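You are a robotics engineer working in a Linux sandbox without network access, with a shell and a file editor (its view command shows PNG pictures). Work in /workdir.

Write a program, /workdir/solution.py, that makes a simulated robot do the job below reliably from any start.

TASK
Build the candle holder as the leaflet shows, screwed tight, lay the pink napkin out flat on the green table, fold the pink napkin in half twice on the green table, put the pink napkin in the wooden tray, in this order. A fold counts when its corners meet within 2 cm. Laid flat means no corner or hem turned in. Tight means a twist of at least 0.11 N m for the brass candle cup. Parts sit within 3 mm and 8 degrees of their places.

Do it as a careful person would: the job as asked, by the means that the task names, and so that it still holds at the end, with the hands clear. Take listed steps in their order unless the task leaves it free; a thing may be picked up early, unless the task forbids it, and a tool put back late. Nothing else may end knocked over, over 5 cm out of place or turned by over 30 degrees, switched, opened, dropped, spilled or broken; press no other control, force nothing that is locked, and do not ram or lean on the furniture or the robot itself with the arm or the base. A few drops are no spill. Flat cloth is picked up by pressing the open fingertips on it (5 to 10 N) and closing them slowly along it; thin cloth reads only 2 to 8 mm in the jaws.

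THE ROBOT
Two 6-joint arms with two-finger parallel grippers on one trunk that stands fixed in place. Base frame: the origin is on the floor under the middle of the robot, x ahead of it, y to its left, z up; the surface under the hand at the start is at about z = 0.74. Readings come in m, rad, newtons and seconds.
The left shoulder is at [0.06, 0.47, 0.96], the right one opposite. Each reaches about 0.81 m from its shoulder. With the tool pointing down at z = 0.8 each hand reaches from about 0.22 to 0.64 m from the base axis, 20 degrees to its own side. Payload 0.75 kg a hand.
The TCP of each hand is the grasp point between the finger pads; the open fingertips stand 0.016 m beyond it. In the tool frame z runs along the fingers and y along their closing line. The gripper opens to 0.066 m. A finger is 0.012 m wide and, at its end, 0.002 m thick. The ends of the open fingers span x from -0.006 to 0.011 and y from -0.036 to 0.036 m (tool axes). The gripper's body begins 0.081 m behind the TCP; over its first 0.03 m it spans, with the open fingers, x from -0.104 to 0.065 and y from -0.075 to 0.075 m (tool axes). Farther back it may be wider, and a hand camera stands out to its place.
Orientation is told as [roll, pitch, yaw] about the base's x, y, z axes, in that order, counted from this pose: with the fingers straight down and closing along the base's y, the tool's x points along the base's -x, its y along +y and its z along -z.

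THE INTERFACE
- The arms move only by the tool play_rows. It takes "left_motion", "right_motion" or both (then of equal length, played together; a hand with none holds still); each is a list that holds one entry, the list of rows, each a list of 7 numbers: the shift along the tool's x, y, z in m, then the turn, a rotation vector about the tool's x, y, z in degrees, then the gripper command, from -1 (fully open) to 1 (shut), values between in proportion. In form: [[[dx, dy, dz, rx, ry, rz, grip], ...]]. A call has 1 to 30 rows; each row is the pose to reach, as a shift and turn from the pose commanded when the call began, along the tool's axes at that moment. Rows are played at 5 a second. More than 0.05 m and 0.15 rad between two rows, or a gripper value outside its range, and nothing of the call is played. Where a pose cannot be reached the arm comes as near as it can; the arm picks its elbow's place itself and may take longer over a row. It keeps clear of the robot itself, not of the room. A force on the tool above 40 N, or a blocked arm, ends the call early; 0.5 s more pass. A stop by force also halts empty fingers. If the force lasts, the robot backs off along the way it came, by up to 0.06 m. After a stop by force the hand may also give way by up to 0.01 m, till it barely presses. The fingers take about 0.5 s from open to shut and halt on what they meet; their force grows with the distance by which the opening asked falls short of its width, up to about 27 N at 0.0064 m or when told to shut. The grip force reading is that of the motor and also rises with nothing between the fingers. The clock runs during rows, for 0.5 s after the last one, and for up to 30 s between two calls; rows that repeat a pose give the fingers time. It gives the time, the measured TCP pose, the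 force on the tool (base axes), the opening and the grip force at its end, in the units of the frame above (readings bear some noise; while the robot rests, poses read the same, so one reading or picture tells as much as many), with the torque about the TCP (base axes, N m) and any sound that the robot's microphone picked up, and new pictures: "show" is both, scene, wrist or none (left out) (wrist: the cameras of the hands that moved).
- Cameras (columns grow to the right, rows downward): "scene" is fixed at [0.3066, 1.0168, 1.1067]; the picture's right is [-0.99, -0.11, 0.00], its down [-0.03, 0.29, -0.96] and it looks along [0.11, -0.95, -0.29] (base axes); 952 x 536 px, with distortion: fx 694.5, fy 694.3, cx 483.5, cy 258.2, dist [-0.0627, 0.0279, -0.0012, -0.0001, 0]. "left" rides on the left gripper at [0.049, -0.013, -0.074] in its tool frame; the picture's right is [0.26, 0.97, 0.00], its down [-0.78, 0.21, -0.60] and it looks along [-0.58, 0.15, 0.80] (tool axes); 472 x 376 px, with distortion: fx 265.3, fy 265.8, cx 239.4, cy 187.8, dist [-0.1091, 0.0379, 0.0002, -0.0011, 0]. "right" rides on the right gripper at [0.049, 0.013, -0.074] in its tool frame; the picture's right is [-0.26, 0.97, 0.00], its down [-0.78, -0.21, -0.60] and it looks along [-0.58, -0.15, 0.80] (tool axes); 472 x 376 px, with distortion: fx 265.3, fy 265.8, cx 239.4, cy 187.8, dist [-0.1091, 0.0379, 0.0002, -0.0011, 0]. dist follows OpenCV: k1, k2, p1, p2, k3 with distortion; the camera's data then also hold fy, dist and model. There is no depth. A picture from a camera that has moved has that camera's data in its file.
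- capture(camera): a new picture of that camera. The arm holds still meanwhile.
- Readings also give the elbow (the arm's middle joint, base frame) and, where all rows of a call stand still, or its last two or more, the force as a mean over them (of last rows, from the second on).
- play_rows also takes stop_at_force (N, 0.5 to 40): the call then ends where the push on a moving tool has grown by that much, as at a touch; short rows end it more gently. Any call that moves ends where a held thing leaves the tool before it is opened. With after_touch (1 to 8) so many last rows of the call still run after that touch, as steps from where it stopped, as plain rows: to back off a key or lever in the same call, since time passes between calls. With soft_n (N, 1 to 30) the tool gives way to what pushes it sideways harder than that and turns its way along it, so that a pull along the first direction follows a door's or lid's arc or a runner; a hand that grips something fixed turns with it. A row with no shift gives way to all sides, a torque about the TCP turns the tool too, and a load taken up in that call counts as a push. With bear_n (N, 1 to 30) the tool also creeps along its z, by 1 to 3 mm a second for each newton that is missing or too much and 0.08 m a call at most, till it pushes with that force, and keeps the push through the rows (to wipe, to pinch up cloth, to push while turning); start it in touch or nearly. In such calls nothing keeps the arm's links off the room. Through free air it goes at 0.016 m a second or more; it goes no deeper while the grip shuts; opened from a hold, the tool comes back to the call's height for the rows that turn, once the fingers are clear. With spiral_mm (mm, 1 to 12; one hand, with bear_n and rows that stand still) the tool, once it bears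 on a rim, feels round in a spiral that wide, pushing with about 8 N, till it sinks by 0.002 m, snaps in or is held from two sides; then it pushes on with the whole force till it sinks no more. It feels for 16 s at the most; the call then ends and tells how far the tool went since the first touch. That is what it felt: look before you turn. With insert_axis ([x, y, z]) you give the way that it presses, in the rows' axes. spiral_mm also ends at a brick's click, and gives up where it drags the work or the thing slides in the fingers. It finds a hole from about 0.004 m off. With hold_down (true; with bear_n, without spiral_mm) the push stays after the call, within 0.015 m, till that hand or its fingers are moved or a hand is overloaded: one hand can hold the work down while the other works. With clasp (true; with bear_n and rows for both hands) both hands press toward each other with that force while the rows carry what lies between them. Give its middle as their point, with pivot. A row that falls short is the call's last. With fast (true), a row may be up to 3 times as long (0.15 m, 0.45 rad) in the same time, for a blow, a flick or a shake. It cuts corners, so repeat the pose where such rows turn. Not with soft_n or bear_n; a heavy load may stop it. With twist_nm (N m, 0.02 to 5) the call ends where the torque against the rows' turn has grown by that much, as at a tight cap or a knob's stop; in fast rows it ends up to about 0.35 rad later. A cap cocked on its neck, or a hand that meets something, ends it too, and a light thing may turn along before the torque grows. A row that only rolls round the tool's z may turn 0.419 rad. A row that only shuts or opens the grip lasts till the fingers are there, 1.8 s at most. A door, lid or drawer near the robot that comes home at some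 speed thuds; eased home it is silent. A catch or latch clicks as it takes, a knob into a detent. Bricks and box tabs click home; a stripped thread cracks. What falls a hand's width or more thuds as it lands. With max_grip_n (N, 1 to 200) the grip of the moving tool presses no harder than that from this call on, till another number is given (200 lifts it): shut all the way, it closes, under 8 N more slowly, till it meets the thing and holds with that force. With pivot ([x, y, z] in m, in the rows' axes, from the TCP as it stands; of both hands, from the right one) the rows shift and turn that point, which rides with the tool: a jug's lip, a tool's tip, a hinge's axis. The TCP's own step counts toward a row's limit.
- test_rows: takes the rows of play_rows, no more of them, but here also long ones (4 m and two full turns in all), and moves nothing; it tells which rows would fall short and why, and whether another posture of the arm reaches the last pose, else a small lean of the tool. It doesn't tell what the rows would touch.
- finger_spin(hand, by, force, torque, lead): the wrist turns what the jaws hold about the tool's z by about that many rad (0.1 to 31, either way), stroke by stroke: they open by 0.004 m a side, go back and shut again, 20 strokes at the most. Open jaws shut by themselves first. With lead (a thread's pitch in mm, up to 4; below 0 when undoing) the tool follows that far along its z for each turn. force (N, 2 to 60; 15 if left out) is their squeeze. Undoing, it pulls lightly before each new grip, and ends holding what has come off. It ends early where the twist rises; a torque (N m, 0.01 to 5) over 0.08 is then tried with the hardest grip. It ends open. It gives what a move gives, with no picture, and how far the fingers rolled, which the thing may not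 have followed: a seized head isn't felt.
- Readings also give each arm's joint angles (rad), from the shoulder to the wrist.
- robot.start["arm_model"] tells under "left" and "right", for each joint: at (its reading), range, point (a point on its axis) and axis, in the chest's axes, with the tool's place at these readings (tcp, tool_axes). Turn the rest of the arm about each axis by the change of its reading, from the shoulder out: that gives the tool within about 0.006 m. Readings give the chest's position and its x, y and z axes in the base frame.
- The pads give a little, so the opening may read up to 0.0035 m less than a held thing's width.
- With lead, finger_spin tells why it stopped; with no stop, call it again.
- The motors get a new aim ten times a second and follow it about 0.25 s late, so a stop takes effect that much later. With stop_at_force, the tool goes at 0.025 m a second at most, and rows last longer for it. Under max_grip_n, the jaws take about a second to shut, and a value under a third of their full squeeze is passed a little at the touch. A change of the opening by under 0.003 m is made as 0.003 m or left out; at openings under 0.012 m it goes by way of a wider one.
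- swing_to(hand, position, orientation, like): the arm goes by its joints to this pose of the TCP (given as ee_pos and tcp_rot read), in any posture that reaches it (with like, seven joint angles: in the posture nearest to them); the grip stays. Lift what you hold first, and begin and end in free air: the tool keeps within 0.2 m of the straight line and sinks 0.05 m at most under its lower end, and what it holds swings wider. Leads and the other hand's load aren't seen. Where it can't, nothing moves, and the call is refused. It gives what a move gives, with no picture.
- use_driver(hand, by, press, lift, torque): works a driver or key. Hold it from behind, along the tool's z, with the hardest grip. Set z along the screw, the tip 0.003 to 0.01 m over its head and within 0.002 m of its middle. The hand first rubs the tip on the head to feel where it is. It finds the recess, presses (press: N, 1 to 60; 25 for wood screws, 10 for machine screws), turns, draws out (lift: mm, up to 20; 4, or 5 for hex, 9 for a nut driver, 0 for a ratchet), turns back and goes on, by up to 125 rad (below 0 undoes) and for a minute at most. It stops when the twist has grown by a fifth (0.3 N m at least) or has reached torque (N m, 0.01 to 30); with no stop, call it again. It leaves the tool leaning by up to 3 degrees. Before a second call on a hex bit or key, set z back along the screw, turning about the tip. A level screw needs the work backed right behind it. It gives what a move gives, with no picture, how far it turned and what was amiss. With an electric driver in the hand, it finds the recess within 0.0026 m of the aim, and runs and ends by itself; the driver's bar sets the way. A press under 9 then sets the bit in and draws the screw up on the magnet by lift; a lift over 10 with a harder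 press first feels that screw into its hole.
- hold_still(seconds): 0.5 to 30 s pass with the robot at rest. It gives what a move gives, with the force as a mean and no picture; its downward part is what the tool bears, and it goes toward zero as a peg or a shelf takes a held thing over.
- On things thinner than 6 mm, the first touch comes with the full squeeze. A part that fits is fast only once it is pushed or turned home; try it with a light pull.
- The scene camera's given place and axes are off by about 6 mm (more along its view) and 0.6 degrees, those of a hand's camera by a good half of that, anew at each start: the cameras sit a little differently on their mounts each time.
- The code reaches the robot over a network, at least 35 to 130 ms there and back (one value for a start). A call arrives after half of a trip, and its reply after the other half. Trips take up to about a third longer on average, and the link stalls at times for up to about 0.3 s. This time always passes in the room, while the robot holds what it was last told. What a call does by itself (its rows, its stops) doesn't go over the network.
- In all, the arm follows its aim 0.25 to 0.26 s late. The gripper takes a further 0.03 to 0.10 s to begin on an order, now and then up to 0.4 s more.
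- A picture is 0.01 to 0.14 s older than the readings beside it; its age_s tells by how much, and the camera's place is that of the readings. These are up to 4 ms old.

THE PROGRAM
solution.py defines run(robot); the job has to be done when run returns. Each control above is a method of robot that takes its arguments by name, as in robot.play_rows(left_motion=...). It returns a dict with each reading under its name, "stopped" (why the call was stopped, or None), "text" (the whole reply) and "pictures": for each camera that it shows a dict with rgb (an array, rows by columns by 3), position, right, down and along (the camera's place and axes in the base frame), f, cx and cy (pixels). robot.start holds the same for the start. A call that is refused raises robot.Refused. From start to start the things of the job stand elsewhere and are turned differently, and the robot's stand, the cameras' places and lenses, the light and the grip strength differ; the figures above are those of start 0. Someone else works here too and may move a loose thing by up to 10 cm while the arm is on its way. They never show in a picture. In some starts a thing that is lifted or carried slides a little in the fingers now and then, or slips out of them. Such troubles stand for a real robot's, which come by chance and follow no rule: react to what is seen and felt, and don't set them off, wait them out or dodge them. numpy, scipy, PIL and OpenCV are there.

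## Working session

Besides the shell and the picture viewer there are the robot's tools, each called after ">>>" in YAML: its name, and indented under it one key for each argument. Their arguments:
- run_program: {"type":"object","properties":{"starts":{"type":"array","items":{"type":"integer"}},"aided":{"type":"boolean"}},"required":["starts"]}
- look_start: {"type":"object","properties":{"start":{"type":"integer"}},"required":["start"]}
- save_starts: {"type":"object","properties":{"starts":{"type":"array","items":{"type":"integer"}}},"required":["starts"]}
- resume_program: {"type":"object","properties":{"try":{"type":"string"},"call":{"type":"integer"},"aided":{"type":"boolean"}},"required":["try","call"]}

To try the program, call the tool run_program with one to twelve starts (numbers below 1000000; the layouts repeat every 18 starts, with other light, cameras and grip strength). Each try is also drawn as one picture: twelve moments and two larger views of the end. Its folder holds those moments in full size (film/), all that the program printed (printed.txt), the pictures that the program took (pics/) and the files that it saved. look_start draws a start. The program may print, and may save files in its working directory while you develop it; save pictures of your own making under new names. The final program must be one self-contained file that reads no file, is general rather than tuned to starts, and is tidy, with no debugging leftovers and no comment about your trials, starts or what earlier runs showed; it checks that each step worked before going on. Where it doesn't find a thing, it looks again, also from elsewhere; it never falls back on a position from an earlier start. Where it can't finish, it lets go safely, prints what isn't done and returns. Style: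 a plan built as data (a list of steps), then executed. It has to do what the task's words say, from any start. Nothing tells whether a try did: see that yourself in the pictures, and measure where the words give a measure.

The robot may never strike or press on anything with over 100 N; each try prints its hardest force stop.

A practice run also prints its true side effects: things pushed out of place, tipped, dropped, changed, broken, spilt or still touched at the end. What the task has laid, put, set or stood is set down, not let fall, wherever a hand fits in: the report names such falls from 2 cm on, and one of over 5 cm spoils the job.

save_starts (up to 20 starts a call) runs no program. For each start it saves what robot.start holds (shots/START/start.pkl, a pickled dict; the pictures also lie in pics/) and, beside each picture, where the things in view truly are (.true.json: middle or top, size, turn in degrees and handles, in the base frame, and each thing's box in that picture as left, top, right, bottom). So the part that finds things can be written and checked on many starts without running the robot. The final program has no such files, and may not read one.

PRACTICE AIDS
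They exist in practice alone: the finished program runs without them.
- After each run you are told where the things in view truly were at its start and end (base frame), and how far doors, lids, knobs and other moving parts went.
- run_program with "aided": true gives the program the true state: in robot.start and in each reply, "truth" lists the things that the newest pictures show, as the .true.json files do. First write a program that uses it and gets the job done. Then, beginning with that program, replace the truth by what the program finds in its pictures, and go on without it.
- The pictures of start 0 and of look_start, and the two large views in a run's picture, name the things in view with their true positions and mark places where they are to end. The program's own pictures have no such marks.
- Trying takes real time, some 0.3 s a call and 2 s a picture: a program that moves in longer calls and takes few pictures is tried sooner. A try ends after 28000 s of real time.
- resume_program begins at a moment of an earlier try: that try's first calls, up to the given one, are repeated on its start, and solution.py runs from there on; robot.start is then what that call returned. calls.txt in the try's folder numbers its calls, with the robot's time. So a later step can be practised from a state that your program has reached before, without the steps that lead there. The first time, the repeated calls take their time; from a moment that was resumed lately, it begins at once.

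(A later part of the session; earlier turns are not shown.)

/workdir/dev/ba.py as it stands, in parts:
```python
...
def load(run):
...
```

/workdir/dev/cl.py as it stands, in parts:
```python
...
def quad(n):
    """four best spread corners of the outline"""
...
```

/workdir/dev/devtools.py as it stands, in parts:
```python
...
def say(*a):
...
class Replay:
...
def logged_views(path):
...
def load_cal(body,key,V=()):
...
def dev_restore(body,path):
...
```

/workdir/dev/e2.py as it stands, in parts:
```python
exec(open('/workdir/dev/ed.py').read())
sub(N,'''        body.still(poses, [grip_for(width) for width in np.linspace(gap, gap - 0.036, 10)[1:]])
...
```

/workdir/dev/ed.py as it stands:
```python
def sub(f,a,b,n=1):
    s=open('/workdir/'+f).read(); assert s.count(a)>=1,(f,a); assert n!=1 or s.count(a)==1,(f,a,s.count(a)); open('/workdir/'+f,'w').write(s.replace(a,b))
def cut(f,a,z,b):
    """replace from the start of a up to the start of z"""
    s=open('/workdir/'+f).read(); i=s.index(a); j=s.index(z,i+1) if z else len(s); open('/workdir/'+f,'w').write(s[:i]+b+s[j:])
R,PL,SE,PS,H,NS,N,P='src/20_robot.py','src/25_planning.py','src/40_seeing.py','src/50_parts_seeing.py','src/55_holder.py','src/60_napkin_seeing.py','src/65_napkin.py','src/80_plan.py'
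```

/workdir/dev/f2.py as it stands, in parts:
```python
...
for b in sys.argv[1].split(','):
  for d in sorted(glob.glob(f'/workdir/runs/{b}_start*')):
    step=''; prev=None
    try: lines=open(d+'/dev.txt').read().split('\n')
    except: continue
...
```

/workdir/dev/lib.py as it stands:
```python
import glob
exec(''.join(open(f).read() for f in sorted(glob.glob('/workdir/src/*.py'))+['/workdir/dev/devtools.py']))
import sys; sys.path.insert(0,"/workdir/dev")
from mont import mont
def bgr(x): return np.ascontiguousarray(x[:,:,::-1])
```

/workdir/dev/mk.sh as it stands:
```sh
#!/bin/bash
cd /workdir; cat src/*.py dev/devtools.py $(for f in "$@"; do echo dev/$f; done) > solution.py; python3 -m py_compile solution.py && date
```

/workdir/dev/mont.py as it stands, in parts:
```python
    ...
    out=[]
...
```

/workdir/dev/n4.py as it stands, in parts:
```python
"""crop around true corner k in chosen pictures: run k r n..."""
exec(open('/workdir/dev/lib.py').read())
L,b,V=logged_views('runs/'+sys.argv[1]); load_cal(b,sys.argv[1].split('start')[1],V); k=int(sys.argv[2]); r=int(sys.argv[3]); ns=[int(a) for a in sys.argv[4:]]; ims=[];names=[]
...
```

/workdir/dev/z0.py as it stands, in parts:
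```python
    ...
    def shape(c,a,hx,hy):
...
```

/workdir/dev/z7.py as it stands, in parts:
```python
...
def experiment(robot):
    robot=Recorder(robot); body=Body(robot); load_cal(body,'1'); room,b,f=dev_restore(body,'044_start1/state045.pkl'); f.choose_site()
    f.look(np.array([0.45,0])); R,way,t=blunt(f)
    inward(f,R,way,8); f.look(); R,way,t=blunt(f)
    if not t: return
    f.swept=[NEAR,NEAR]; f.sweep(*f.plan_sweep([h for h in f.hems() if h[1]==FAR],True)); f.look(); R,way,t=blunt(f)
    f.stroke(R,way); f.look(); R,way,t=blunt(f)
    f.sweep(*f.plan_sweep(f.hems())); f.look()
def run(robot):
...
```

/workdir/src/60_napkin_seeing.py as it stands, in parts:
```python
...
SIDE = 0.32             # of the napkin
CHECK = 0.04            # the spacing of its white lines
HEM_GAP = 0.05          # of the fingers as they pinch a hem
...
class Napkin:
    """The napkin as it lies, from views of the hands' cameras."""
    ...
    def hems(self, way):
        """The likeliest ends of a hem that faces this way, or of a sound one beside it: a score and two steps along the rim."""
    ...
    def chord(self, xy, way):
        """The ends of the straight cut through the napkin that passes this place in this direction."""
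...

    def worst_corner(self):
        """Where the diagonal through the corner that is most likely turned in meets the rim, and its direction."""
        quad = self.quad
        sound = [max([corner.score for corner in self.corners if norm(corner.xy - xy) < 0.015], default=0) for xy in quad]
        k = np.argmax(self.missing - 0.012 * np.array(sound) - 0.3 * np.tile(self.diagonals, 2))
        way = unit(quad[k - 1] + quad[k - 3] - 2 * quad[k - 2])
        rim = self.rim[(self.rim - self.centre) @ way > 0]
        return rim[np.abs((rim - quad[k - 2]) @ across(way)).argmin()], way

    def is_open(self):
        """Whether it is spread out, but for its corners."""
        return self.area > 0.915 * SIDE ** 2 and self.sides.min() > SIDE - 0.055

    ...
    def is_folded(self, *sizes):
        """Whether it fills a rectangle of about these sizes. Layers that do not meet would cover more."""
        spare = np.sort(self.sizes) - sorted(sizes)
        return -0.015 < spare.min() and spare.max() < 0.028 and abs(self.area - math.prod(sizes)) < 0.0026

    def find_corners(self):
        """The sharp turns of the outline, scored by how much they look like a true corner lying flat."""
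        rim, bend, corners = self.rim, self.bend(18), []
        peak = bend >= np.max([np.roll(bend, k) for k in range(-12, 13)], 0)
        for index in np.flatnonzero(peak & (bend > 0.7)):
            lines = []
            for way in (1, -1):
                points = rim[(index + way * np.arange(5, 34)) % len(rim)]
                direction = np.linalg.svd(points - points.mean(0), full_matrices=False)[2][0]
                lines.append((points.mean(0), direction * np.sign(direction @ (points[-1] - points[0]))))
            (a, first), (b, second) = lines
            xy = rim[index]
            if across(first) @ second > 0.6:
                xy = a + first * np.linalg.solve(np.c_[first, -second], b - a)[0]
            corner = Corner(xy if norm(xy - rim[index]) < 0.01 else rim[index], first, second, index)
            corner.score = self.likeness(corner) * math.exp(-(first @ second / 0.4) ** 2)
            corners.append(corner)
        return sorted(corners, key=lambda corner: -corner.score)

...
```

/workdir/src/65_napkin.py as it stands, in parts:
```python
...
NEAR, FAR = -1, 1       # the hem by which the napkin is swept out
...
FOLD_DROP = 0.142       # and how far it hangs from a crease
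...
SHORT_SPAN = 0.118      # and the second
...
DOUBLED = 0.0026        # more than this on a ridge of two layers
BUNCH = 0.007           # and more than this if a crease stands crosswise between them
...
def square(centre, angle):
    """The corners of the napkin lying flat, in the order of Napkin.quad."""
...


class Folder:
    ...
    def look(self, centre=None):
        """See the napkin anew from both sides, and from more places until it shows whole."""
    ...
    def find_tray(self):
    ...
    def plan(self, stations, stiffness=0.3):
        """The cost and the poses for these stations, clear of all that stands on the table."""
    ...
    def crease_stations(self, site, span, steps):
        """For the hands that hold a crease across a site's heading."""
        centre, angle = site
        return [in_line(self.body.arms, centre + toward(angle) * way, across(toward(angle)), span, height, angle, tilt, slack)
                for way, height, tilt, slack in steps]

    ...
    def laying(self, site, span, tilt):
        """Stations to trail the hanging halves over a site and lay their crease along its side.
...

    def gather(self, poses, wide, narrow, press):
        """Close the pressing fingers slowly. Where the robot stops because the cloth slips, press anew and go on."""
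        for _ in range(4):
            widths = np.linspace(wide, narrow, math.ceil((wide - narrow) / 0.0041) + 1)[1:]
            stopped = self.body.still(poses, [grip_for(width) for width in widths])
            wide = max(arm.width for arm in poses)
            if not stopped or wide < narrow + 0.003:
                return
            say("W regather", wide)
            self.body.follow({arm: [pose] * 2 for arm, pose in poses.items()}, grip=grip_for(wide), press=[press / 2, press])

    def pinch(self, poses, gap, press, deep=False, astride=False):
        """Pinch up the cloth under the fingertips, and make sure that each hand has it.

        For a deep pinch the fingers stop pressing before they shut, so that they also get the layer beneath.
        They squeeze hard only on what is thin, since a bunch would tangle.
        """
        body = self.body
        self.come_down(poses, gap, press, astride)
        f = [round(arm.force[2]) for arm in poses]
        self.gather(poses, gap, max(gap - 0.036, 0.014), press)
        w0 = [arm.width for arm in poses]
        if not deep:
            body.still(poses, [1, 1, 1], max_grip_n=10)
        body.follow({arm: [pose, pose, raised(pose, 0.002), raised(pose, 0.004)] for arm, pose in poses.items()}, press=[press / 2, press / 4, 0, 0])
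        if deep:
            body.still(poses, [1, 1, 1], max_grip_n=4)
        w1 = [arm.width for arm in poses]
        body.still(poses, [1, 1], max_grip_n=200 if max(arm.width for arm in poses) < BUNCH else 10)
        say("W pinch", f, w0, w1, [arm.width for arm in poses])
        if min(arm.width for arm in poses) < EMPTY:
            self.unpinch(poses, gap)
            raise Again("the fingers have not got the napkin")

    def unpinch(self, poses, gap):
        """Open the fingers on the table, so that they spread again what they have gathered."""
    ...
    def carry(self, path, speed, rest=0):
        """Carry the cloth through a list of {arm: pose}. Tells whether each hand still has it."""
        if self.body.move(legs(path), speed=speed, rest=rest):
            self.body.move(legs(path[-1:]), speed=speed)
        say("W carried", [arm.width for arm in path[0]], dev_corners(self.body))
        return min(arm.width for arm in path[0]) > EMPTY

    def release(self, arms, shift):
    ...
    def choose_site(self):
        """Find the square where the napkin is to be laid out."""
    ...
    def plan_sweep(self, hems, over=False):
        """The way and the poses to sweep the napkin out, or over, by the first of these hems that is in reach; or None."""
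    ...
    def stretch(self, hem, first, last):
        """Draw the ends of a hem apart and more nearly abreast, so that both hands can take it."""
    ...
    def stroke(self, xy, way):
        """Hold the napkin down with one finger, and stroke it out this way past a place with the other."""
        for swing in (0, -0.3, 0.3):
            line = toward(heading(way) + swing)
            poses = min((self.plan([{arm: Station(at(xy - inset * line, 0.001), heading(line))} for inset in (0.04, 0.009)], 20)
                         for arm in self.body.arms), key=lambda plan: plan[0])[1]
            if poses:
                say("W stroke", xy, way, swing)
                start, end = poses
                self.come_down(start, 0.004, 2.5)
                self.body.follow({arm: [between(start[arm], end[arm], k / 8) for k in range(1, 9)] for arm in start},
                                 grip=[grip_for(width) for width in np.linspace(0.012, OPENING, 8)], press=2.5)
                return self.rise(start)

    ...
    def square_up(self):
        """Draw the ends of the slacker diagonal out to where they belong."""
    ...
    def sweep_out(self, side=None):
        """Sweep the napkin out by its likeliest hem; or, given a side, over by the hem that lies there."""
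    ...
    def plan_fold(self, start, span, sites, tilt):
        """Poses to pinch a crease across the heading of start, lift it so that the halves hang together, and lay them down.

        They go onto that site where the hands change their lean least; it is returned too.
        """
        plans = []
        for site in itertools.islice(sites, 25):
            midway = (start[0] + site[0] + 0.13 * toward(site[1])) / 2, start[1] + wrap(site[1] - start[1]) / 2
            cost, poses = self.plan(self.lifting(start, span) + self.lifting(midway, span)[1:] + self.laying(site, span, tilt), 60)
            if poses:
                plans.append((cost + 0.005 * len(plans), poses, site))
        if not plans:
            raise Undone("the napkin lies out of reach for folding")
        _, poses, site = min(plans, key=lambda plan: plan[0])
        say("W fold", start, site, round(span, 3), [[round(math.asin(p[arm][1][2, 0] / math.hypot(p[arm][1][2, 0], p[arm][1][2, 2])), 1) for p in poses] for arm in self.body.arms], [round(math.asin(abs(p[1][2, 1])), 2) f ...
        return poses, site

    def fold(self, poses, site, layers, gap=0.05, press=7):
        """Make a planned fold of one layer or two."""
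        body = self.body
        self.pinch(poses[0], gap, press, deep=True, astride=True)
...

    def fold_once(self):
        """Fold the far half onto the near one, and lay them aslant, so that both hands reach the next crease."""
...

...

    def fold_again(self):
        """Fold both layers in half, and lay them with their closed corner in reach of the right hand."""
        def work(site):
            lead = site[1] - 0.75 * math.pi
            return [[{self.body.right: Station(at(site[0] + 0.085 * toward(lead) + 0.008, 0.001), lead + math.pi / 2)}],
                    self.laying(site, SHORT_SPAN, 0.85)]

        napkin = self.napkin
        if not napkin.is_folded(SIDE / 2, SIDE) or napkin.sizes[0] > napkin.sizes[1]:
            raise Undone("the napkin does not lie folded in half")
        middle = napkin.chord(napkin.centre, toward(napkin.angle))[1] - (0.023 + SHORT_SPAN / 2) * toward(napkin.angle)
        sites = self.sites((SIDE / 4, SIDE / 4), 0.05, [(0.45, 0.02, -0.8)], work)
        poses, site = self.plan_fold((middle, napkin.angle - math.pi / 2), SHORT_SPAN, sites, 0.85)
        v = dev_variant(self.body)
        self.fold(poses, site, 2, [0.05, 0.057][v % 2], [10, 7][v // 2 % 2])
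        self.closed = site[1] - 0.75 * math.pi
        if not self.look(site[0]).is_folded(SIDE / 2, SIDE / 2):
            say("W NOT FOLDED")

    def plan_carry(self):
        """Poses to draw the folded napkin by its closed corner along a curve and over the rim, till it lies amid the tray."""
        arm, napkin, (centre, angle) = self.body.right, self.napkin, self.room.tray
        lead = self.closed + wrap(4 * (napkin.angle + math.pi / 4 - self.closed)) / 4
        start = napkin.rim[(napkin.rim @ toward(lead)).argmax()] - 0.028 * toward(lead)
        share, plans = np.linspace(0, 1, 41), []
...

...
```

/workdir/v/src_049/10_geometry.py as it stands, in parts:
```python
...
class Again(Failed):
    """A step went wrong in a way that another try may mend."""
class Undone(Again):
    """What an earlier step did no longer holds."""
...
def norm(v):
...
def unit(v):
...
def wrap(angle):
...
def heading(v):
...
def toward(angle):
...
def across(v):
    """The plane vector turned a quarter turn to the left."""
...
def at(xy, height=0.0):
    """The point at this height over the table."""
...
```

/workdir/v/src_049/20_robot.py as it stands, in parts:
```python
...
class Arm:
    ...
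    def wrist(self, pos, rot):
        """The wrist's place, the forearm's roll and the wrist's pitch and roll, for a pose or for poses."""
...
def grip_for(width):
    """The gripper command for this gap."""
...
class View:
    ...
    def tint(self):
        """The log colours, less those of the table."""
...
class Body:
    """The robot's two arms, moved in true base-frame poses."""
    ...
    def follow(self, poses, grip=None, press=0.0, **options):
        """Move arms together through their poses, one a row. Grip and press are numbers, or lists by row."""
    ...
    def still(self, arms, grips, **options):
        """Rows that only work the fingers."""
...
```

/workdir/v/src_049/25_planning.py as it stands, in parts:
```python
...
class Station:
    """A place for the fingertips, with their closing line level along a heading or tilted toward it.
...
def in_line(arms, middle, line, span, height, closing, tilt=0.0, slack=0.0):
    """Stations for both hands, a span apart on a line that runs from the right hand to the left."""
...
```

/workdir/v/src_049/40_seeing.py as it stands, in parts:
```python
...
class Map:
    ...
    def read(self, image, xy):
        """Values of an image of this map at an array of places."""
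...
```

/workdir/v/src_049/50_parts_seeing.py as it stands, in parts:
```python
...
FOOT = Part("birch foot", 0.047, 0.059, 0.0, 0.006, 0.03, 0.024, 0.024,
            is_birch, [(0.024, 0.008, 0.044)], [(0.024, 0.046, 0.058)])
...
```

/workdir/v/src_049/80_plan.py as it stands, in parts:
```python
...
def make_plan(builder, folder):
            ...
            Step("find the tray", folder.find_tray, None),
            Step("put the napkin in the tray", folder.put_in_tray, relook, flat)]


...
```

```bash
cd /workdir; cat > /tmp/e.py <<'E'
exec(open('/workdir/dev/ed.py').read())
sub(NS,'    def find_corners(self):','''    def stagger(self, way):
        """How far the top layer's corner lies inside the outermost layers, at the corner with about this heading.

        Its white lines tell, since they run along its hems and at whole checks from them.
        """
        way += wrap(4 * (self.angle + math.pi / 4 - way)) / 4
        sides = -np.array([toward(way - math.pi / 4), toward(way + math.pi / 4)])
        steps = np.arange(0.015, 0.095, 0.001)
        places = ((self.rim @ sides.T).min(0) + np.stack(np.meshgrid(steps, steps, indexing="ij"), -1)) @ sides
        white = -np.clip(self.map.read(self.map.tint[..., 0], places), 0.15, 0.55)
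        phases = [np.angle(white.mean(axis) @ np.exp(2j * math.pi * steps / CHECK)) for axis in (1, 0)]
        return (np.array(phases) * CHECK / (2 * math.pi) + 0.009) % CHECK - 0.009

    def find_corners(self):''')
E
python3 /tmp/e.py; cat > dev/f3.py <<'E'
exec(open('/workdir/dev/lib.py').read())
import re,ast
for d in sorted(sum([glob.glob(f'runs/{b}_start*') for b in sys.argv[1].split(',')],[])):
    step=''; looks=[]; got=False
    for l in open(d+'/dev.txt'):
        if l.startswith('W STEP'): step='2' if 'again' in l else 'T' if 'in the tray' in l else ''; got=False
        if l.startswith('W carried'): got=True
        if step and got and l.startswith('LOOK') and '[[' in l: looks.append((step,int(l.split()[1]),np.array(ast.literal_eval(l[l.index('[['):]))/1000)); got=False
    if not looks: continue
    L,b,V=logged_views(d); load_cal(b,d.split('start')[1],V)
    for step,n,t in looks:
        D=np.linalg.norm(t[:,None,:2]-t[:,:2],axis=2)
        if D.max()>0.06: continue
        vs=[v for v in V if v.arm and n-(1 if step=='2' else 2)<=v.n<=n]
        nap=Napkin(vs,t[:,:2].mean(0)); way=heading(t[:,:2].mean(0)-nap.centre); s=nap.stagger(way)
        way+=wrap(4*(nap.angle+math.pi/4-way))/4; sides=-np.array([toward(way-math.pi/4),toward(way+math.pi/4)])
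        p=t[:,:2]@sides.T; p=(1000*(p-p.min(0))).round().astype(int); o=np.argsort(-t[:,2])
        print(d[5:],step,n,'gap',round(1000*D.max()),'stagger',(1000*s).round(),'true',p[o].tolist(),(1000*t[o,2]).round().astype(int),(1000*nap.sizes).round(),(1000*nap.missing).round()[np.argmax(nap.quad@toward(way))])
    del L,V
E
python3 dev/f3.py 044,045,047,048
```

```text
044_start0 2 164 gap 25 stagger [15. 11.] true [[7, 3], [0, 22], [8, 3], [11, 0]] [2 1 1 1] [170. 174.] 24.0
044_start0 T 191 gap 22 stagger [11. 21.] true [[7, 15], [8, 0], [19, 3], [0, 13]] [8 8 8 6] [171. 175.] 14.0
044_start29 2 95 gap 21 stagger [8. 8.] true [[1, 0], [13, 12], [0, 12], [18, 13]] [3 1 1 0] [169. 176.] 3.0
044_start29 T 122 gap 25 stagger [ 2. 10.] true [[0, 3], [25, 0], [19, 0], [2, 1]] [7 6 6 6] [167. 164.] 11.0
044_start3 2 131 gap 33 stagger [ 2. 14.] true [[11, 0], [0, 2], [24, 24], [2, 12]] [9 9 2 1] [175. 167.] 12.0
044_start3 T 157 gap 32 stagger [18. 23.] true [[26, 8], [31, 0], [22, 22], [0, 8]] [22 18  7  6] [173. 185.] 13.0
044_start33 2 175 gap 60 stagger [20. 20.] true [[19, 19], [0, 35], [26, 0], [15, 59]] [12  1  1  0] [184. 171.] 20.0
044_start33 T 201 gap 55 stagger [27. 21.] true [[24, 16], [2, 38], [0, 46], [31, 0]] [17  9  6  6] [184. 175.] 32.0
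045_start0 2 136 gap 29 stagger [10. 13.] true [[0, 4], [2, 28], [16, 6], [8, 0]] [10  1  1  1] [178. 167.] 14.0
045_start29 2 134 gap 25 stagger [13. 10.] true [[11, 3], [0, 24], [10, 6], [8, 0]] [2 1 1 1] [175. 166.] 16.0
045_start40 2 100 gap 22 stagger [16. 11.] true [[13, 3], [0, 21], [8, 4], [8, 0]] [11  1  1  1] [173. 175.] 12.0
045_start58 2 151 gap 20 stagger [13. 10.] true [[3, 3], [0, 19], [8, 2], [7, 0]] [10  1  1  1] [173. 174.] 4.0
045_start65 2 132 gap 30 stagger [16.  3.] true [[10, 1], [0, 25], [6, 10], [16, 0]] [1 1 1 1] [167. 166.] 13.0
047_start1 2 118 gap 27 stagger [17.  7.] true [[22, 0], [0, 16], [7, 14], [12, 21]] [3 3 3 1] [174. 169.] 16.0
047_start1 T 145 gap 29 stagger [11. 29.] true [[1, 0], [0, 2], [6, 26], [25, 16]] [34 28 13  9] [181. 182.] 4.0
047_start29 2 108 gap 9 stagger [4. 9.] true [[3, 1], [0, 2], [6, 0], [9, 0]] [7 6 2 1] [166. 159.] 3.0
047_start29 T 135 gap 14 stagger [22. 17.] true [[0, 13], [12, 10], [2, 1], [2, 0]] [16 10  7  6] [174. 168.] 17.0
047_start40 2 97 gap 13 stagger [ 7. 11.] true [[2, 2], [5, 0], [8, 8], [0, 12]] [5 4 1 1] [172. 165.] 1.0
047_start40 T 140 gap 7 stagger [ 5. 10.] true [[6, 1], [7, 1], [0, 3], [6, 0]] [10  9  8  6] [165. 163.] 7.0
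048_start10 2 122 gap 34 stagger [9. 9.] true [[1, 3], [0, 3], [8, 0], [28, 22]] [6 1 1 0] [168. 162.] 6.0
048_start10 T 149 gap 17 stagger [21. 13.] true [[9, 15], [0, 0], [4, 17], [1, 1]] [15 13  9  6] [171. 165.] 5.0
048_start4 2 173 gap 13 stagger [5. 7.] true [[9, 0], [13, 4], [0, 4], [9, 10]] [5 1 1 1] [174. 162.] 4.0
048_start4 T 202 gap 15 stagger [10. 13.] true [[15, 2], [3, 2], [0, 0], [0, 4]] [10  8  7  7] [165. 161.] 9.0
```

```bash
cd /workdir; cat > /tmp/e.py <<'E'
exec(open('/workdir/dev/ed.py').read())
cut(NS,'    def worst_corner(self):','    def is_open(','''    def worst_corner(self):
        """The place on the rim where a corner is most likely turned in, and the way outward there."""
        quad, rim = self.quad, self.rim
        sound = [max([corner.score for corner in self.corners if norm(corner.xy - xy) < 0.015], default=0) for xy in quad]
        k = np.argmax(self.missing - 0.012 * np.array(sound) - 0.3 * np.tile(self.diagonals, 2))
        whole = quad[k - 2] + 1.4 * SIDE * unit(quad[k - 1] + quad[k - 3] - 2 * quad[k - 2])
        step = np.linalg.norm(rim - whole, axis=1).argmin()
        return rim[step], across(unit(rim[step - 28] - rim[(step + 28) % len(rim)]))

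''')
sub(N,'for inset in (0.04, 0.009)]','for inset in (0.044, 0.013)]')
sub(N,'return [in_line(self.body.arms, centre + toward(angle) * way, across(toward(angle)), span, height, angle, tilt, slack)',
 'arms = self.body.arms if span > 0.05 else [self.body.left]\n        return [in_line(arms, centre + toward(angle) * way, across(toward(angle)), span * (span > 0.05), height, angle, tilt, slack)')
cut(N,'    def gather(self','    def pinch(','''    def gather(self, poses, wide, narrow, press, squeeze):
        """Close the pressing fingers slowly. Where the robot stops because the cloth slips, press anew and go on."""
        for _ in range(4):
            widths = np.linspace(wide, narrow, math.ceil((wide - narrow) / 0.0041) + 1)[1:]
            stopped = self.body.still(poses, [grip_for(width) for width in widths], max_grip_n=squeeze)
            wide = max(arm.width for arm in poses)
            if not stopped or wide < narrow + 0.003:
                return
            say("W regather", wide)
            self.body.follow({arm: [pose] * 2 for arm, pose in poses.items()}, grip=grip_for(wide), press=[press / 2, press])

''')
sub(N,'self.gather(poses, gap, max(gap - 0.036, 0.014), press)','self.gather(poses, gap, 0.014, press, 12 if deep else 200)')
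cut(N,'    def fold(self','    def fold_once(','''    def fold(self, poses, site, layers):
        """Make a planned fold of one layer or two."""
        arms = list(poses[0])
        self.pinch(poses[0], HEM_GAP, 7, deep=True, astride=True)
        if max(arm.width for arm in arms) > BUNCH or (layers == 2 and arms[0].width < DOUBLED and len(arms) == 2):
            self.unpinch(poses[0], HEM_GAP)
            raise Again("the fingers have not got the crease")
        self.swept += [NEAR, NEAR]
        self.carry(poses[1:-2], 0.12, rest=3)
        self.carry(poses[-2:], 0.1)
        self.release(arms, -0.025 * toward(site[1]))

''')
sub(N,'for p in poses] for arm in self.body.arms]','for p in poses] for arm in poses[0]]')
cut(N,'    def fold_again(self):','    def plan_carry(','''    def fold_again(self):
        """Fold both layers in half, and lay them with their closed corner in reach of the right hand."""
        v = dev_variant(self.body)
        span, tilt, inset = [(SHORT_SPAN, 0.85, 0.023 + SHORT_SPAN / 2), (0, 1.1, 0.08), (0, 1.1, 0.1)][v]

        def work(site):
            lead = site[1] - 0.75 * math.pi
            return [[{self.body.right: Station(at(site[0] + 0.085 * toward(lead) + 0.008, 0.001), lead + math.pi / 2)}],
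                    self.laying(site, span, tilt)]

        napkin = self.napkin
        if not napkin.is_folded(SIDE / 2, SIDE) or napkin.sizes[0] > napkin.sizes[1]:
            raise Undone("the napkin does not lie folded in half")
        middle = napkin.chord(napkin.centre, toward(napkin.angle))[1] - inset * toward(napkin.angle)
        sites = self.sites((SIDE / 4, SIDE / 4), 0.05, [(0.45, 0.02, -0.8)], work)
        poses, site = self.plan_fold((middle, napkin.angle - math.pi / 2), span, sites, tilt)
        self.fold(poses, site, 2)
        self.closed = site[1] - 0.75 * math.pi
        napkin = self.look(site[0])
        say("W stagger", (1000 * napkin.stagger(self.closed + math.pi)).round())
        if not napkin.is_folded(SIDE / 2, SIDE / 2) or norm(napkin.stagger(self.closed + math.pi)) > 0.016 + self.leeway / 2:
            raise Undone("the corners of the napkin do not meet")

''')
sub(NS,'spare.max() < 0.028','spare.max() < 0.021')
E
python3 /tmp/e.py; cat > dev/f4.py <<'E'
"""offline: plan fold 2 variants from logged states"""
exec(open('/workdir/dev/lib.py').read())
import re
class Stop(Exception): pass
for d in sys.argv[1:]:
    d='runs/'+d; step=''; n=None
    for l in open(d+'/dev.txt'):
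        if l.startswith('W STEP'): step=l
        if 'in half\n' in step and l.startswith('LOOK'): n=int(l.split()[1]); break
    L,body,V=logged_views(d); load_cal(body,d.split('start')[1],V)
    room,b,f=dev_restore(body,sorted(glob.glob(d+'/state*.pkl'))[-1][5:])
    f.napkin=Napkin([v for v in V if v.arm and n-1<=v.n<=n],(0.4,0.07))
    def fold(poses,site,layers):
        for p in poses: print('    ',[(np.round(q[0],3).tolist(),np.round(a.wrist(*q)[3:],2).tolist()) for a,q in p.items()])
        raise Stop
    f.fold=fold
    for v in (1,2):
        dev_variant=lambda b:v
        t=time.time()
        try: f.fold_again()
        except Stop: pass
        except Failed as e: print(e)
        print(d,v,round(time.time()-t,1))
    del L,V
E
python3 dev/f4.py 048_start4 045_start11 048_start1 048_start51
```

```text
the napkin lies out of reach for folding
runs/048_start4 1 2.5
the napkin lies out of reach for folding
runs/048_start4 2 2.8
the napkin lies out of reach for folding
runs/045_start11 1 3.6
the napkin lies out of reach for folding
runs/045_start11 2 3.8
the napkin lies out of reach for folding
runs/048_start1 1 3.1
the napkin lies out of reach for folding
runs/048_start1 2 2.6
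the napkin lies out of reach for folding
runs/048_start51 1 2.6
the napkin lies out of reach for folding
runs/048_start51 2 2.5
```

```bash
cd /workdir; cat > dev/f5.py <<'E'
exec(open('/workdir/dev/lib.py').read())
d='runs/048_start4'
with open(f'{d}/log.pkl','rb') as fh: st=pickle.load(fh)[2]
body=Body(Replay(st)); load_cal(body,'4'); room,b,f=dev_restore(body,sorted(glob.glob(d+'/state*.pkl'))[-1][5:])
start=(np.array([0.395,0.07]),0.28-math.pi/2)
for arm in body.arms:
  for tilt in (1.1,1.0):
    print(arm.name,tilt)
    for ang in np.arange(-3.0,3.2,0.3):
        out=[]
        for x,y in ((0.4,0.05),(0.45,0.02),(0.45,-0.08),(0.4,-0.05),(0.45,0.12),(0.52,0.05)):
            c=np.array([x,y]); steps=[(0.13, FOLD_DROP + 0.028, 0, 0.9), (0.125, FOLD_DROP + 0.01, tilt / 2, 0.9),(0.035, FOLD_DROP - 0.035, tilt, 0.9), (-0.055, 0.04 * tilt, tilt, 0.0)]
            S=[{arm:Station(at(c+toward(ang)*w,h),ang,t,s)} for w,h,t,s in steps]
            cost,p=f.plan(S,60); out.append(f'{cost:5.2f}' if p else '  -  ')
        print('  ',round(ang,1),*out)
E
python3 dev/f5.py
```

```text
left 1.1
   -3.0   -     -     -     -     -     -  
   -2.7   -     -     -     -     -     -  
   -2.4  0.02  0.17   -    0.18   -     -  
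   -2.1  0.31  0.18  0.83  0.35   -     -  
   -1.8   -    0.34  1.89  0.65   -     -  
   -1.5   -     -     -     -     -     -  
   -1.2   -     -     -     -     -     -  
   -0.9   -     -     -     -     -     -  
   -0.6   -     -     -     -     -     -  
   -0.3   -     -     -     -     -     -  
   -0.0   -     -     -     -     -    0.65
   0.3   -     -     -     -     -    0.38
   0.6   -     -     -     -    0.02  0.20
   0.9   -     -     -     -    0.05   -  
   1.2   -     -     -     -     -     -  
   1.5   -     -     -     -     -     -  
   1.8   -     -     -     -     -     -  
   2.1   -     -     -     -     -     -  
   2.4   -     -     -     -     -     -  
   2.7   -     -     -     -     -     -  
   3.0   -     -     -     -     -     -  
left 1.0
   -3.0   -     -     -     -     -     -  
   -2.7  0.17   -     -     -     -     -  
   -2.4  0.02  0.17   -    0.17   -     -  
   -2.1  0.05  0.13  0.70  0.24   -    0.20
   -1.8  0.09  0.24  1.92  0.54   -    0.66
   -1.5  0.34  0.55   -    1.32   -    0.67
   -1.2   -     -     -     -     -     -  
   -0.9   -     -     -     -     -     -  
   -0.6   -     -     -     -     -     -  
   -0.3   -     -     -     -     -     -  
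   -0.0   -     -     -     -     -    0.54
   0.3   -     -     -     -    0.34  0.38
   0.6   -     -     -     -    0.01  0.20
   0.9   -     -     -     -    0.02   -  
   1.2   -     -     -     -    0.27   -  
   1.5   -     -     -     -     -     -  
   1.8   -     -     -     -     -     -  
   2.1   -     -     -     -     -     -  
   2.4   -     -     -     -     -     -  
   2.7   -     -     -     -     -     -  
   3.0   -     -     -     -     -     -  
right 1.1
   -3.0   -     -     -     -     -     -  
   -2.7   -     -     -     -     -     -  
   -2.4   -     -     -     -     -     -  
   -2.1   -     -     -     -     -     -  
   -1.8   -     -     -     -     -     -  
   -1.5   -     -     -     -     -     -  
   -1.2   -     -     -     -     -     -  
   -0.9   -     -    0.17   -     -     -  
   -0.6   -     -    0.08   -     -     -  
   -0.3   -     -     -     -     -    0.93
   -0.0   -     -     -     -     -     -  
   0.3   -     -     -     -     -     -  
   0.6   -     -     -     -     -     -  
   0.9   -     -     -     -     -     -  
   1.2   -     -     -     -     -     -  
   1.5   -     -     -     -     -     -  
   1.8   -     -     -     -     -     -  
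   2.1   -     -     -     -     -     -  
   2.4   -     -     -     -     -     -  
   2.7   -     -     -     -     -     -  
   3.0   -     -     -     -     -     -  
right 1.0
   -3.0   -     -     -     -     -     -  
   -2.7   -     -     -     -     -     -  
   -2.4   -     -     -     -     -     -  
   -2.1   -     -     -     -     -     -  
   -1.8   -     -     -     -     -     -  
   -1.5   -     -     -     -     -     -  
   -1.2   -     -     -     -     -     -  
   -0.9   -     -    0.10   -     -     -  
   -0.6   -     -    0.02   -     -     -  
   -0.3   -     -    0.54   -     -    0.97
   -0.0   -     -     -     -     -     -  
   0.3   -     -     -     -     -     -  
   0.6   -     -     -     -     -     -  
   0.9   -     -     -     -     -     -  
   1.2   -     -     -     -     -     -  
   1.5   -     -     -     -     -     -  
   1.8   -     -     -     -     -     -  
   2.1   -     -     -     -    2.08   -  
   2.4   -     -     -     -     -     -  
   2.7   -     -     -     -     -     -  
   3.0   -     -     -     -     -     -  
```

```bash
cd /workdir; cat > /tmp/e.py <<'E'
exec(open('/workdir/dev/ed.py').read())
sub(N,'''                    self.laying(site, span, tilt)]

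        napkin = self.napkin''','''                    self.laying(site, span, tilt)][bool(v):]

        napkin = self.napkin''')
sub(N,'[(0.45, 0.02, -0.8)], work)','[(0.42, 0.03, -1.95) if v else (0.45, 0.02, -0.8)], work)')
sub(N,'''            raise Undone("the corners of the napkin do not meet")
''','''            raise Undone("the corners of the napkin do not meet")
        if v: raise Undone("more samples")
''')
E
python3 /tmp/e.py;  python3 dev/f4.py 048_start4 045_start11 048_start1 048_start51 | cut -c1-150; cat dev/z0.py; cat dev/fake.py | head -60
```

```text
W fold (array([0.3964, 0.0746]), -1.3630103399868936) (array([0.4075, 0.03  ]), -1.95) 0 [[-0.1, -0.1, -0.1, -0.1, -0.1, -0.1, -0.1]] [0.95]
     [([0.398, 0.075, 0.758], [0.11, 0.95, -1.17])]
     [([0.398, 0.075, 0.929], [0.09, 1.36, -1.12])]
     [([0.379, -0.008, 0.929], [0.08, 1.55, -0.92])]
     [([0.363, -0.085, 0.925], [-0.33, 1.21, -0.55])]
     [([0.366, -0.079, 0.906], [-0.47, 1.04, -0.42])]
     [([0.401, 0.01, 0.855], [-1.4, 1.01, 0.6])]
     [([0.434, 0.093, 0.794], [-1.24, 1.0, 0.69])]
runs/048_start4 1 3.0
W fold (array([0.3768, 0.0705]), -1.3630103399868936) (array([0.4075, 0.03  ]), -1.95) 0 [[-0.1, -0.1, -0.1, -0.1, -0.1, -0.1, -0.1]] [0.95]
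     [([0.378, 0.071, 0.758], [0.11, 0.92, -1.21])]
     [([0.378, 0.071, 0.929], [0.09, 1.34, -1.16])]
     [([0.369, -0.01, 0.929], [0.08, 1.53, -0.94])]
     [([0.363, -0.085, 0.925], [-0.33, 1.21, -0.55])]
     [([0.366, -0.079, 0.906], [-0.47, 1.04, -0.42])]
     [([0.401, 0.01, 0.855], [-1.4, 1.01, 0.6])]
     [([0.434, 0.093, 0.794], [-1.24, 1.0, 0.69])]
runs/048_start4 2 3.0
W fold (array([0.4002, 0.0745]), -1.4025435682095475) (array([0.4075, 0.03  ]), -1.95) 0 [[-0.1, -0.1, -0.1, -0.1, -0.1, -0.1, -0.1]] [1.1]
     [([0.402, 0.075, 0.758], [0.11, 0.95, -1.12])]
     [([0.402, 0.075, 0.929], [0.09, 1.36, -1.08])]
     [([0.381, -0.008, 0.929], [0.08, 1.55, -0.9])]
     [([0.363, -0.085, 0.925], [-0.33, 1.21, -0.55])]
     [([0.366, -0.079, 0.906], [-0.47, 1.04, -0.42])]
     [([0.401, 0.01, 0.855], [-1.4, 1.01, 0.6])]
     [([0.435, 0.094, 0.792], [-1.37, 1.11, 0.8])]
runs/045_start11 1 3.0
W fold (array([0.3804, 0.0712]), -1.4025435682095475) (array([0.4075, 0.03  ]), -1.95) 0 [[-0.1, -0.1, -0.1, -0.1, -0.1, -0.1, -0.1]] [1.1]
     [([0.382, 0.071, 0.758], [0.11, 0.92, -1.16])]
     [([0.382, 0.071, 0.929], [0.09, 1.34, -1.11])]
     [([0.371, -0.01, 0.929], [0.08, 1.53, -0.92])]
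     [([0.363, -0.085, 0.925], [-0.33, 1.21, -0.55])]
     [([0.366, -0.079, 0.906], [-0.47, 1.04, -0.42])]
     [([0.401, 0.01, 0.855], [-1.4, 1.01, 0.6])]
     [([0.435, 0.094, 0.792], [-1.37, 1.11, 0.8])]
runs/045_start11 2 3.0
W fold (array([0.3965, 0.07  ]), -1.4945350278600396) (array([0.4075, 0.03  ]), -1.95) 0 [[-0.1, -0.1, -0.1, -0.1, -0.1, -0.1, -0.1]] [1.1]
     [([0.398, 0.07, 0.758], [0.1, 0.94, -1.04])]
     [([0.398, 0.07, 0.929], [0.08, 1.35, -0.99])]
     [([0.38, -0.008, 0.929], [-0.03, 1.31, -0.82])]
     [([0.363, -0.085, 0.925], [-0.33, 1.21, -0.55])]
     [([0.366, -0.079, 0.906], [-0.47, 1.04, -0.42])]
     [([0.401, 0.01, 0.855], [-1.4, 1.01, 0.6])]
     [([0.435, 0.094, 0.792], [-1.37, 1.11, 0.8])]
runs/048_start1 1 3.0
W fold (array([0.3766, 0.0685]), -1.4945350278600396) (array([0.4075, 0.03  ]), -1.95) 0 [[-0.1, -0.1, -0.1, -0.1, -0.1, -0.1, -0.1]] [1.1]
     [([0.378, 0.069, 0.758], [0.11, 0.91, -1.07])]
     [([0.378, 0.069, 0.929], [0.09, 1.32, -1.03])]
     [([0.369, -0.011, 0.929], [0.08, 1.52, -0.88])]
     [([0.363, -0.085, 0.925], [-0.33, 1.21, -0.55])]
     [([0.366, -0.079, 0.906], [-0.47, 1.04, -0.42])]
     [([0.401, 0.01, 0.855], [-1.4, 1.01, 0.6])]
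     [([0.435, 0.094, 0.792], [-1.37, 1.11, 0.8])]
runs/048_start1 2 2.6
W fold (array([0.4041, 0.0646]), -1.4618966571205734) (array([0.4075, 0.03  ]), -1.95) 0 [[-0.1, -0.1, -0.1, -0.1, -0.1, -0.1, -0.1]] [1.1]
     [([0.405, 0.065, 0.758], [0.1, 0.97, -1.06])]
     [([0.405, 0.065, 0.929], [0.09, 1.38, -1.02])]
     [([0.383, -0.011, 0.929], [-0.03, 1.33, -0.84])]
     [([0.363, -0.085, 0.925], [-0.33, 1.21, -0.55])]
     [([0.366, -0.079, 0.906], [-0.47, 1.04, -0.42])]
     [([0.401, 0.01, 0.855], [-1.4, 1.01, 0.6])]
     [([0.435, 0.094, 0.792], [-1.37, 1.11, 0.8])]
runs/048_start51 1 2.7
W fold (array([0.3842, 0.0625]), -1.4618966571205734) (array([0.4075, 0.03  ]), -1.95) 0 [[-0.1, -0.1, -0.1, -0.1, -0.1, -0.1, -0.1]] [1.1]
     [([0.386, 0.063, 0.758], [0.11, 0.94, -1.1])]
     [([0.386, 0.063, 0.929], [0.09, 1.35, -1.06])]
     [([0.373, -0.012, 0.929], [-0.02, 1.31, -0.85])]
     [([0.363, -0.085, 0.925], [-0.33, 1.21, -0.55])]
     [([0.366, -0.079, 0.906], [-0.47, 1.04, -0.42])]
     [([0.401, 0.01, 0.855], [-1.4, 1.01, 0.6])]
     [([0.435, 0.094, 0.792], [-1.37, 1.11, 0.8])]
runs/048_start51 2 2.5
def run(robot):
    robot=Recorder(robot); body=Body(robot); dev_cal(robot,body)
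    views,spots=dev_survey(os.environ['RUN']); room=Room(views,spots); f=Folder(body,room,views); b=Builder(body,room)
    say('W napkin',f.napkin.centre,f.napkin.area/SIDE**2,room.tray)
    body.move({arm:[park_pose(arm)] for arm in body.arms})
    VARIANTS[int(dev_key(robot))]=int(os.environ.get('VAR',0)); dev_clear(body,room,b); f.uncover(); room.built=list(PARTS); room.places={p:np.array([0.4,room.tray[0][1]+0.72]) for p in PARTS}
    f.choose_site(); f.look(); p=f.plan_sweep(); say('W',bool(p)); f.sweep(*p); f.look()
    def shape(c,a,hx,hy):
        n=Napkin.__new__(Napkin); n.quad=c+np.array([(-1,1),(-1,-1),(1,-1),(1,1)])*(hx,hy)@turn(UP*a)[:2,:2].T; n.area=4*hx*hy; n.middle,n.angle,n.sizes=fit_rectangle(n.quad); n.centre=c
        n.rim=np.concatenate([np.linspace(p,q,int(norm(p-q)*1000),endpoint=False) for p,q in zip(n.quad,np.roll(n.quad,-1,0))]); n.corners=[]; n.map=Map.__new__(Map); n.map.step=0.001
        n.chord=lambda xy,w:(lambda h:(xy-((xy-c)@w+h)*w,xy+(h-(xy-c)@w)*w))(hx if abs(w@toward(a))>0.7 else hy)
        n.is_flat=lambda:True; f.napkin=n; return n
    shape(*f.site,0.15,0.155); f.sweep(*f.plan_sweep()); f.look()
    for ks in ((0,3),(1,2)):
        n=shape(*f.site,0.16,0.16); n.corners=[Corner(n.quad[k],0,0,int(np.linalg.norm(n.rim-n.quad[k],axis=1).argmin())) for k in ks]
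        for c in n.corners: c.score=0.8
        f.swept=[FAR]; f.sweep(*f.plan_sweep()); f.look()
    shape(*f.site,0.15,0.155); f.square_up(); f.look(); f.fetch(); f.look(); shape(*f.site,0.16,0.16)
    look=f.look; pf=f.fold; S=[]
    def fold(poses,site,least,*a):
        S.append(site); return pf(poses,site,least,*a)
    globals()['DOUBLED']=0.001
    f.fold=fold; f.look=lambda c=None:(look(),shape(*S[-1],0.08,0.16))[1]; f.fold_once()
    f.look=lambda c=None:(look(),shape(*S[-1],0.08,0.08))[1]; f.fold_again(); f.find_tray()
    try: f.put_in_tray()
    except Again as e: say('W',e)
    import resource; say('W mem',resource.getrusage(0).ru_maxrss/1000)
"""Dry run: python3 fake.py RUN  -> runs solution.py's run() on a kinematic robot over a flat picture of that run's table."""
import sys, os, shutil
run=sys.argv[1]; key=run.split('_start')[1]
d=f'/workdir/v/fake_start{key}'; shutil.rmtree(d,ignore_errors=True); os.makedirs(d); os.chdir(d)
if os.environ.get('QUIET'): open('.link','w')
exec(open('/workdir/solution.py').read().replace("def run(robot)","def run_(robot)"))
Lg,B0,V0=logged_views('/workdir/runs/'+run); load_cal(B0,key,V0)
wv=[v for v in V0 if v.arm]
sel=[v for v in wv if str(v.n) in sys.argv[2].split(',')] if len(sys.argv)>2 else wv[-2:]
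TOP=Map(sel,(0.45,0.1),0.55); TINT=np.where(TOP.known[...,None],TOP.tint,0).astype(np.float32)
class Fake:
    class Refused(Exception): pass
    def __init__(s):
        s.start=Lg[0][2]; s.b=Body(Replay(s.start)); load_cal(s.b,key); s.r=dict(s.start); s.t=0
        s.cmd={a:a.chain(a.q+a.sag(a.q))[2:] for a in s.b.arms}; s.v0={a:[v for v in wv if v.cam==a.name][0] for a in s.b.arms}
        s.truth=sel[-1].truth; s.slack={a:np.zeros(6) for a in s.b.arms}; s.qc={a:a.q+a.sag(a.q) for a in s.b.arms}
    def put(s,a,pos,rot,grip):
        qc=a.solve(pos,rot,s.qc[a]); p,r=a.chain(qc)[2:]
        if norm(p-pos)>0.003: print('!!! short',a.name,pos,norm(p-pos))
        if (qc<a.limits[:,0]).any() or (qc>a.limits[:,1]).any(): print('!!! limit',a.name,qc)
        if pos[2]<0.9 and (pos[0]<0.215 or hand_box((pos+UP*0.012,rot)).gap(STAND)<-0.02): print('!!! stand',a.name,pos)
        s.slack[a]=np.clip(s.slack[a]+qc-s.qc[a],-1.2*a.STICK,1.2*a.STICK); s.qc[a]=qc
        q=qc-a.sag(qc)-s.slack[a]; p,r=a.chain(q)[2:]
        low=a.chain(q+a.offsets); low=(low[2]+TIP*low[3][:,2])[2]-TABLE_Z
        if low<0: q=a.solve(p-UP*low,r,q); p,r=a.chain(q)[2:]
        m=r@DOWN.T; j=np.array(s.r[a.name+'_joint angles'],float); j[a.JOINTS]=q
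        s.r.update({a.name+'_ee_pos':list(p.round(4)),a.name+'_tcp_rot':[math.atan2(m[2,1],m[2,2]),-math.asin(m[2,0]),math.atan2(m[1,0],m[0,0])],a.name+'_joint angles':list(j),a.name+'_width':round(max((1-grip)/2*OPENING,0.002),4)})
        a.read(s.r)
    def reply(s,**kw):
        return {**s.r,'t':s.t,'stopped':None,'text':'','pictures':{},'truth':list(s.truth.values()),**kw}
    def play_rows(s,**kw):
        M={a:np.array(kw[a.name+'_motion'][0]) for a in s.b.arms if a.name+'_motion' in kw}; n=len(next(iter(M.values())))
        assert 1<=n<=30 and all(len(m)==n for m in M.values())
        for a,m in M.items():
            dd=np.diff(np.r_[np.zeros((1,7)),m],axis=0)
            if np.linalg.norm(dd[:,:3],axis=1).max()>0.05 or (np.linalg.norm(np.radians(dd[:,3:6]),axis=1).max()>0.15 and np.abs(m[:,:5]).max()>0): print('!!! REFUSED',np.linalg.norm(dd[:,:3],axis=1).max(),np.linalg.norm(np.radians(dd[:,3:6]),axis=1).max())
        c0=dict(s.cmd); worst=9
        for k in range(n):
            for a,m in M.items():
                s.cmd[a]=(c0[a][0]+c0[a][1]@m[k,:3],c0[a][1]@turn(np.radians(m[k,3:6]))); s.put(a,*s.cmd[a],m[k,6])
            worst=min(worst,hand_box(s.b.left.pose).gap(hand_box(s.b.right.pose)))
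        if worst<0.005: print('!!! hands gap',worst)
        if 'bear_n' in kw:
            for a,m in M.items():
                s.cmd[a]=(s.cmd[a][0]-UP*min(0.08,a.tip[2]-TABLE_Z+0.008),s.cmd[a][1]); s.put(a,*s.cmd[a],m[-1,6])
        s.t+=0.5+0.2*n
        return s.reply()
    def hold_still(s,seconds): s.t+=seconds; return s.reply()
    def capture(s,camera):
        p=dict([v for v in V0 if v.cam==camera][0].raw)
        if camera!='scene':
            a=s.b.left if camera=='left' else s.b.right; v=s.v0[a]; tcp,tool=v.joints[2:]; pos,rot=a.chain(a.q)[2:]; T=rot@tool.T
            p['position']=pos+T@(v.told[0]-tcp); p['right'],p['down'],p['along']=(T@v.told[1]).T
            w=View(p,a); g=w.ground(np.stack(np.meshgrid(np.arange(w.size[0]),np.arange(w.size[1])),-1).astype(float))
            px=((g[...,:2]-TOP.origin)/TOP.step).astype(np.float32); t=cv2.remap(TINT,px[...,1],px[...,0],cv2.INTER_LINEAR)+a.table
            gg=t[...,2]-(t[...,0]+t[...,1])/3; im=np.clip(np.exp(np.dstack([gg+t[...,0],gg,gg+t[...,1]]))-4,0,255).astype(np.uint8); im[finger_mask(w,0)]=30; p['rgb']=im
        return s.reply(pictures={camera:p})
run_(Fake())
```

```bash
cd /workdir; python3 - <<'E'
s=open('dev/z0.py').read()
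s=s.replace('f.plan_sweep()','f.plan_sweep(f.hems())').replace('n.is_flat=lambda:True','n.is_flat=lambda l=0:True; n.stagger=lambda w:np.zeros(2)')
s=s.replace("    shape(*f.site,0.15,0.155); f.square_up();","    for sd in (NEAR,FAR): shape(*f.site,0.15,0.155); f.sweep_out(sd); f.look()\n    for q in square(*f.site): f.stroke(q-0.015*unit(q-f.site[0]),unit(q-f.site[0])); f.look()\n    f.stretch(*f.hems()[0][1:]); f.look(); f.sweep_out(); f.look()\n    shape(*f.site,0.15,0.155); f.square_up();")
s=s.replace("f.fold_again(); f.find_tray()","\n    try: f.fold_again()\n    except Undone as e: say('W',e)\n    f.find_tray()").replace("[1]; \n","[1]\n")
open('dev/z0.py','w').write(s)
E
dev/mk.sh z2.py z0.py; RUN=038_start11 VAR=1 python3 dev/fake.py 038_start11 2,3,5,6,8,9,17,19,21,22 2>&1 | grep -E '!!!|Error|^W|File' | grep -v -E 'carried|pinch|W (down|slid|e |line)' | cut -c1-170
cat > dev/f6.py <<'E'
exec(open('/workdir/dev/lib.py').read())
for d in sorted(glob.glob('runs/038_start*')):
    key=d.split('start')[1]
    with open(f'{d}/log.pkl','rb') as fh: st=pickle.load(fh)[2]
    try:
        body=Body(Replay(st)); load_cal(body,key); room,b,f=dev_restore(body,sorted(glob.glob(d+'/state*.pkl'))[-1][5:])
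    except Exception as e: print(d,e); continue
    t=time.time()
    try: f.choose_site()
    except Failed as e: print(e)
    print(d,len(room.built),room.places[FOOT].round(2),round(time.time()-t,1))
E
python3 dev/f6.py
```

```text
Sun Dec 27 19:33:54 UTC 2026
W napkin [0.3841 0.0345] 0.3198828125 (array([ 0.4211, -0.3534]), 0.07181365346685664)
W cleared {'birch foot': [0.44, 0.36], 'leaf collar': [0.3, 0.37], 'berry ring': [0.38, 0.21], 'drip dish': [0.56, 0.25], 'candle cup': [0.57, 0.15], 'candle': [0.3, 0.46
W site (array([0.412, 0.   ]), 0.0)
W sweep -1 286 0 -0.37 2.73 [31, 37] [0.3388 0.1086] [ 0.2875 -0.0238] 
W True
W sweep 1 308 0 0.0 4.41 [40, 31] [0.55 0.12] [ 0.55  -0.117] 
W sweep -1 319 0 -1.57 5.06 [34, 34] [0.5379 0.148 ] [0.2861 0.148 ] 
W sweep -1 319 0 1.57 5.06 [34, 34] [ 0.2861 -0.148 ] [ 0.5379 -0.148 ] 
W sweep -1 308 0 0.0 4.0 [34, 31] [0.274 0.121] [ 0.274 -0.122] over
W sweep 1 308 0 0.0 0.81 [40, 31] [0.55 0.12] [ 0.55  -0.117] over
W stroke [0.2626 0.1494] [-0.7071  0.7071] 0
W stroke [ 0.2626 -0.1494] [-0.7071 -0.7071] 0
W stroke [ 0.5614 -0.1494] [ 0.7071 -0.7071] 0
W stroke [0.5614 0.1494] [0.7071 0.7071] 0
W stretch [0.446  0.0976] [ 0.4316 -0.0256] 0.5
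W sweep 1 322 0 -0.03 3.73 [43, 31] [0.4367 0.0993] [ 0.4335 -0.0247] 
W square 1 0.2 (array([0.412, 0.   ]), 0.0)
W fetch [ 0.448 -0.012] 0.0 0.0
W fold (array([0.412, 0.   ]), 0.0) (array([0.395, 0.07 ]), 0.18000000000000002) 0.286 [[-0.0, -0.0, -0.0, -0.0, -0.0, -0.0, -0.0], [-0.0, -0.0, -0.0, -0.0, -0.0, -0.0, -
W fold (array([0.395, 0.07 ]), -1.3907963313516944) (array([0.42, 0.03]), -2.05) 0 [[-0.1, -0.1, -0.1, -0.1, -0.1, -0.1, -0.1]] [1.1]
W stagger [0. 0.]
W more samples
W tray (array([ 0.4123, -0.3314]), 0.0) (array([ 0.4211, -0.3534]), 0.07181365346685664) [0.422, -0.355, 0.754]
W carry kind -4.41 [[5.59, 0.0, -0.87, 0.08, -0.4], [5.61, -0.2, -0.93, 0.15, -0.4]]
!!! limit right [1.0163 1.2338 0.4681 0.119  1.0746 1.9474]
!!! limit right [1.0281 1.2501 0.4296 0.0786 1.1025 1.8778]
!!! limit right [1.0401 1.2634 0.3985 0.0388 1.1244 1.8062]
!!! limit right [ 1.0522  1.2718  0.3788 -0.0006  1.1381  1.7333]
!!! limit right [ 1.0643  1.2733  0.3743 -0.0398  1.1415  1.6597]
!!! limit right [ 1.0764  1.247   0.4034 -0.0791  1.1313  1.5867]
!!! limit right [ 1.0883  1.235   0.4287 -0.1188  1.1147  1.5149]
W the napkin is not in view
W mem 799.964
W site (array([ 0.3995, -0.08  ]), 0.1)
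runs/038_start0 4 [0.42 0.22] 2.8
W site None
there is no room to lay out the napkin
runs/038_start10 6 [0.48 0.37] 1.2
W site (array([ 0.4245, -0.032 ]), -0.1)
runs/038_start11 0 [0.44 0.36] 1.0
W site (array([0.3995, 0.096 ]), 0.0)
runs/038_start12 6 [0.33 0.52] 3.4
W site (array([0.412, 0.08 ]), 0.0)
runs/038_start13 6 [0.5  0.51] 2.3
W site (array([0.462, 0.016]), 0.0)
runs/038_start15 6 [0.35 0.49] 0.8
W site (array([0.412, 0.   ]), 0.0)
runs/038_start17 6 [0.39 0.43] 1.1
W site (array([0.412, 0.   ]), 0.0)
runs/038_start2 4 [0.46 0.47] 1.2
W site (array([0.462, 0.   ]), 0.0)
runs/038_start3 6 [0.36 0.37] 1.2
W site (array([0.462, 0.032]), -0.2)
runs/038_start4 4 [0.55 0.48] 0.8
W site (array([ 0.3995, -0.032 ]), 0.2)
runs/038_start6 6 [0.34 0.39] 0.7
W site (array([0.412, 0.   ]), 0.0)
runs/038_start8 6 [0.44 0.34] 0.9
```

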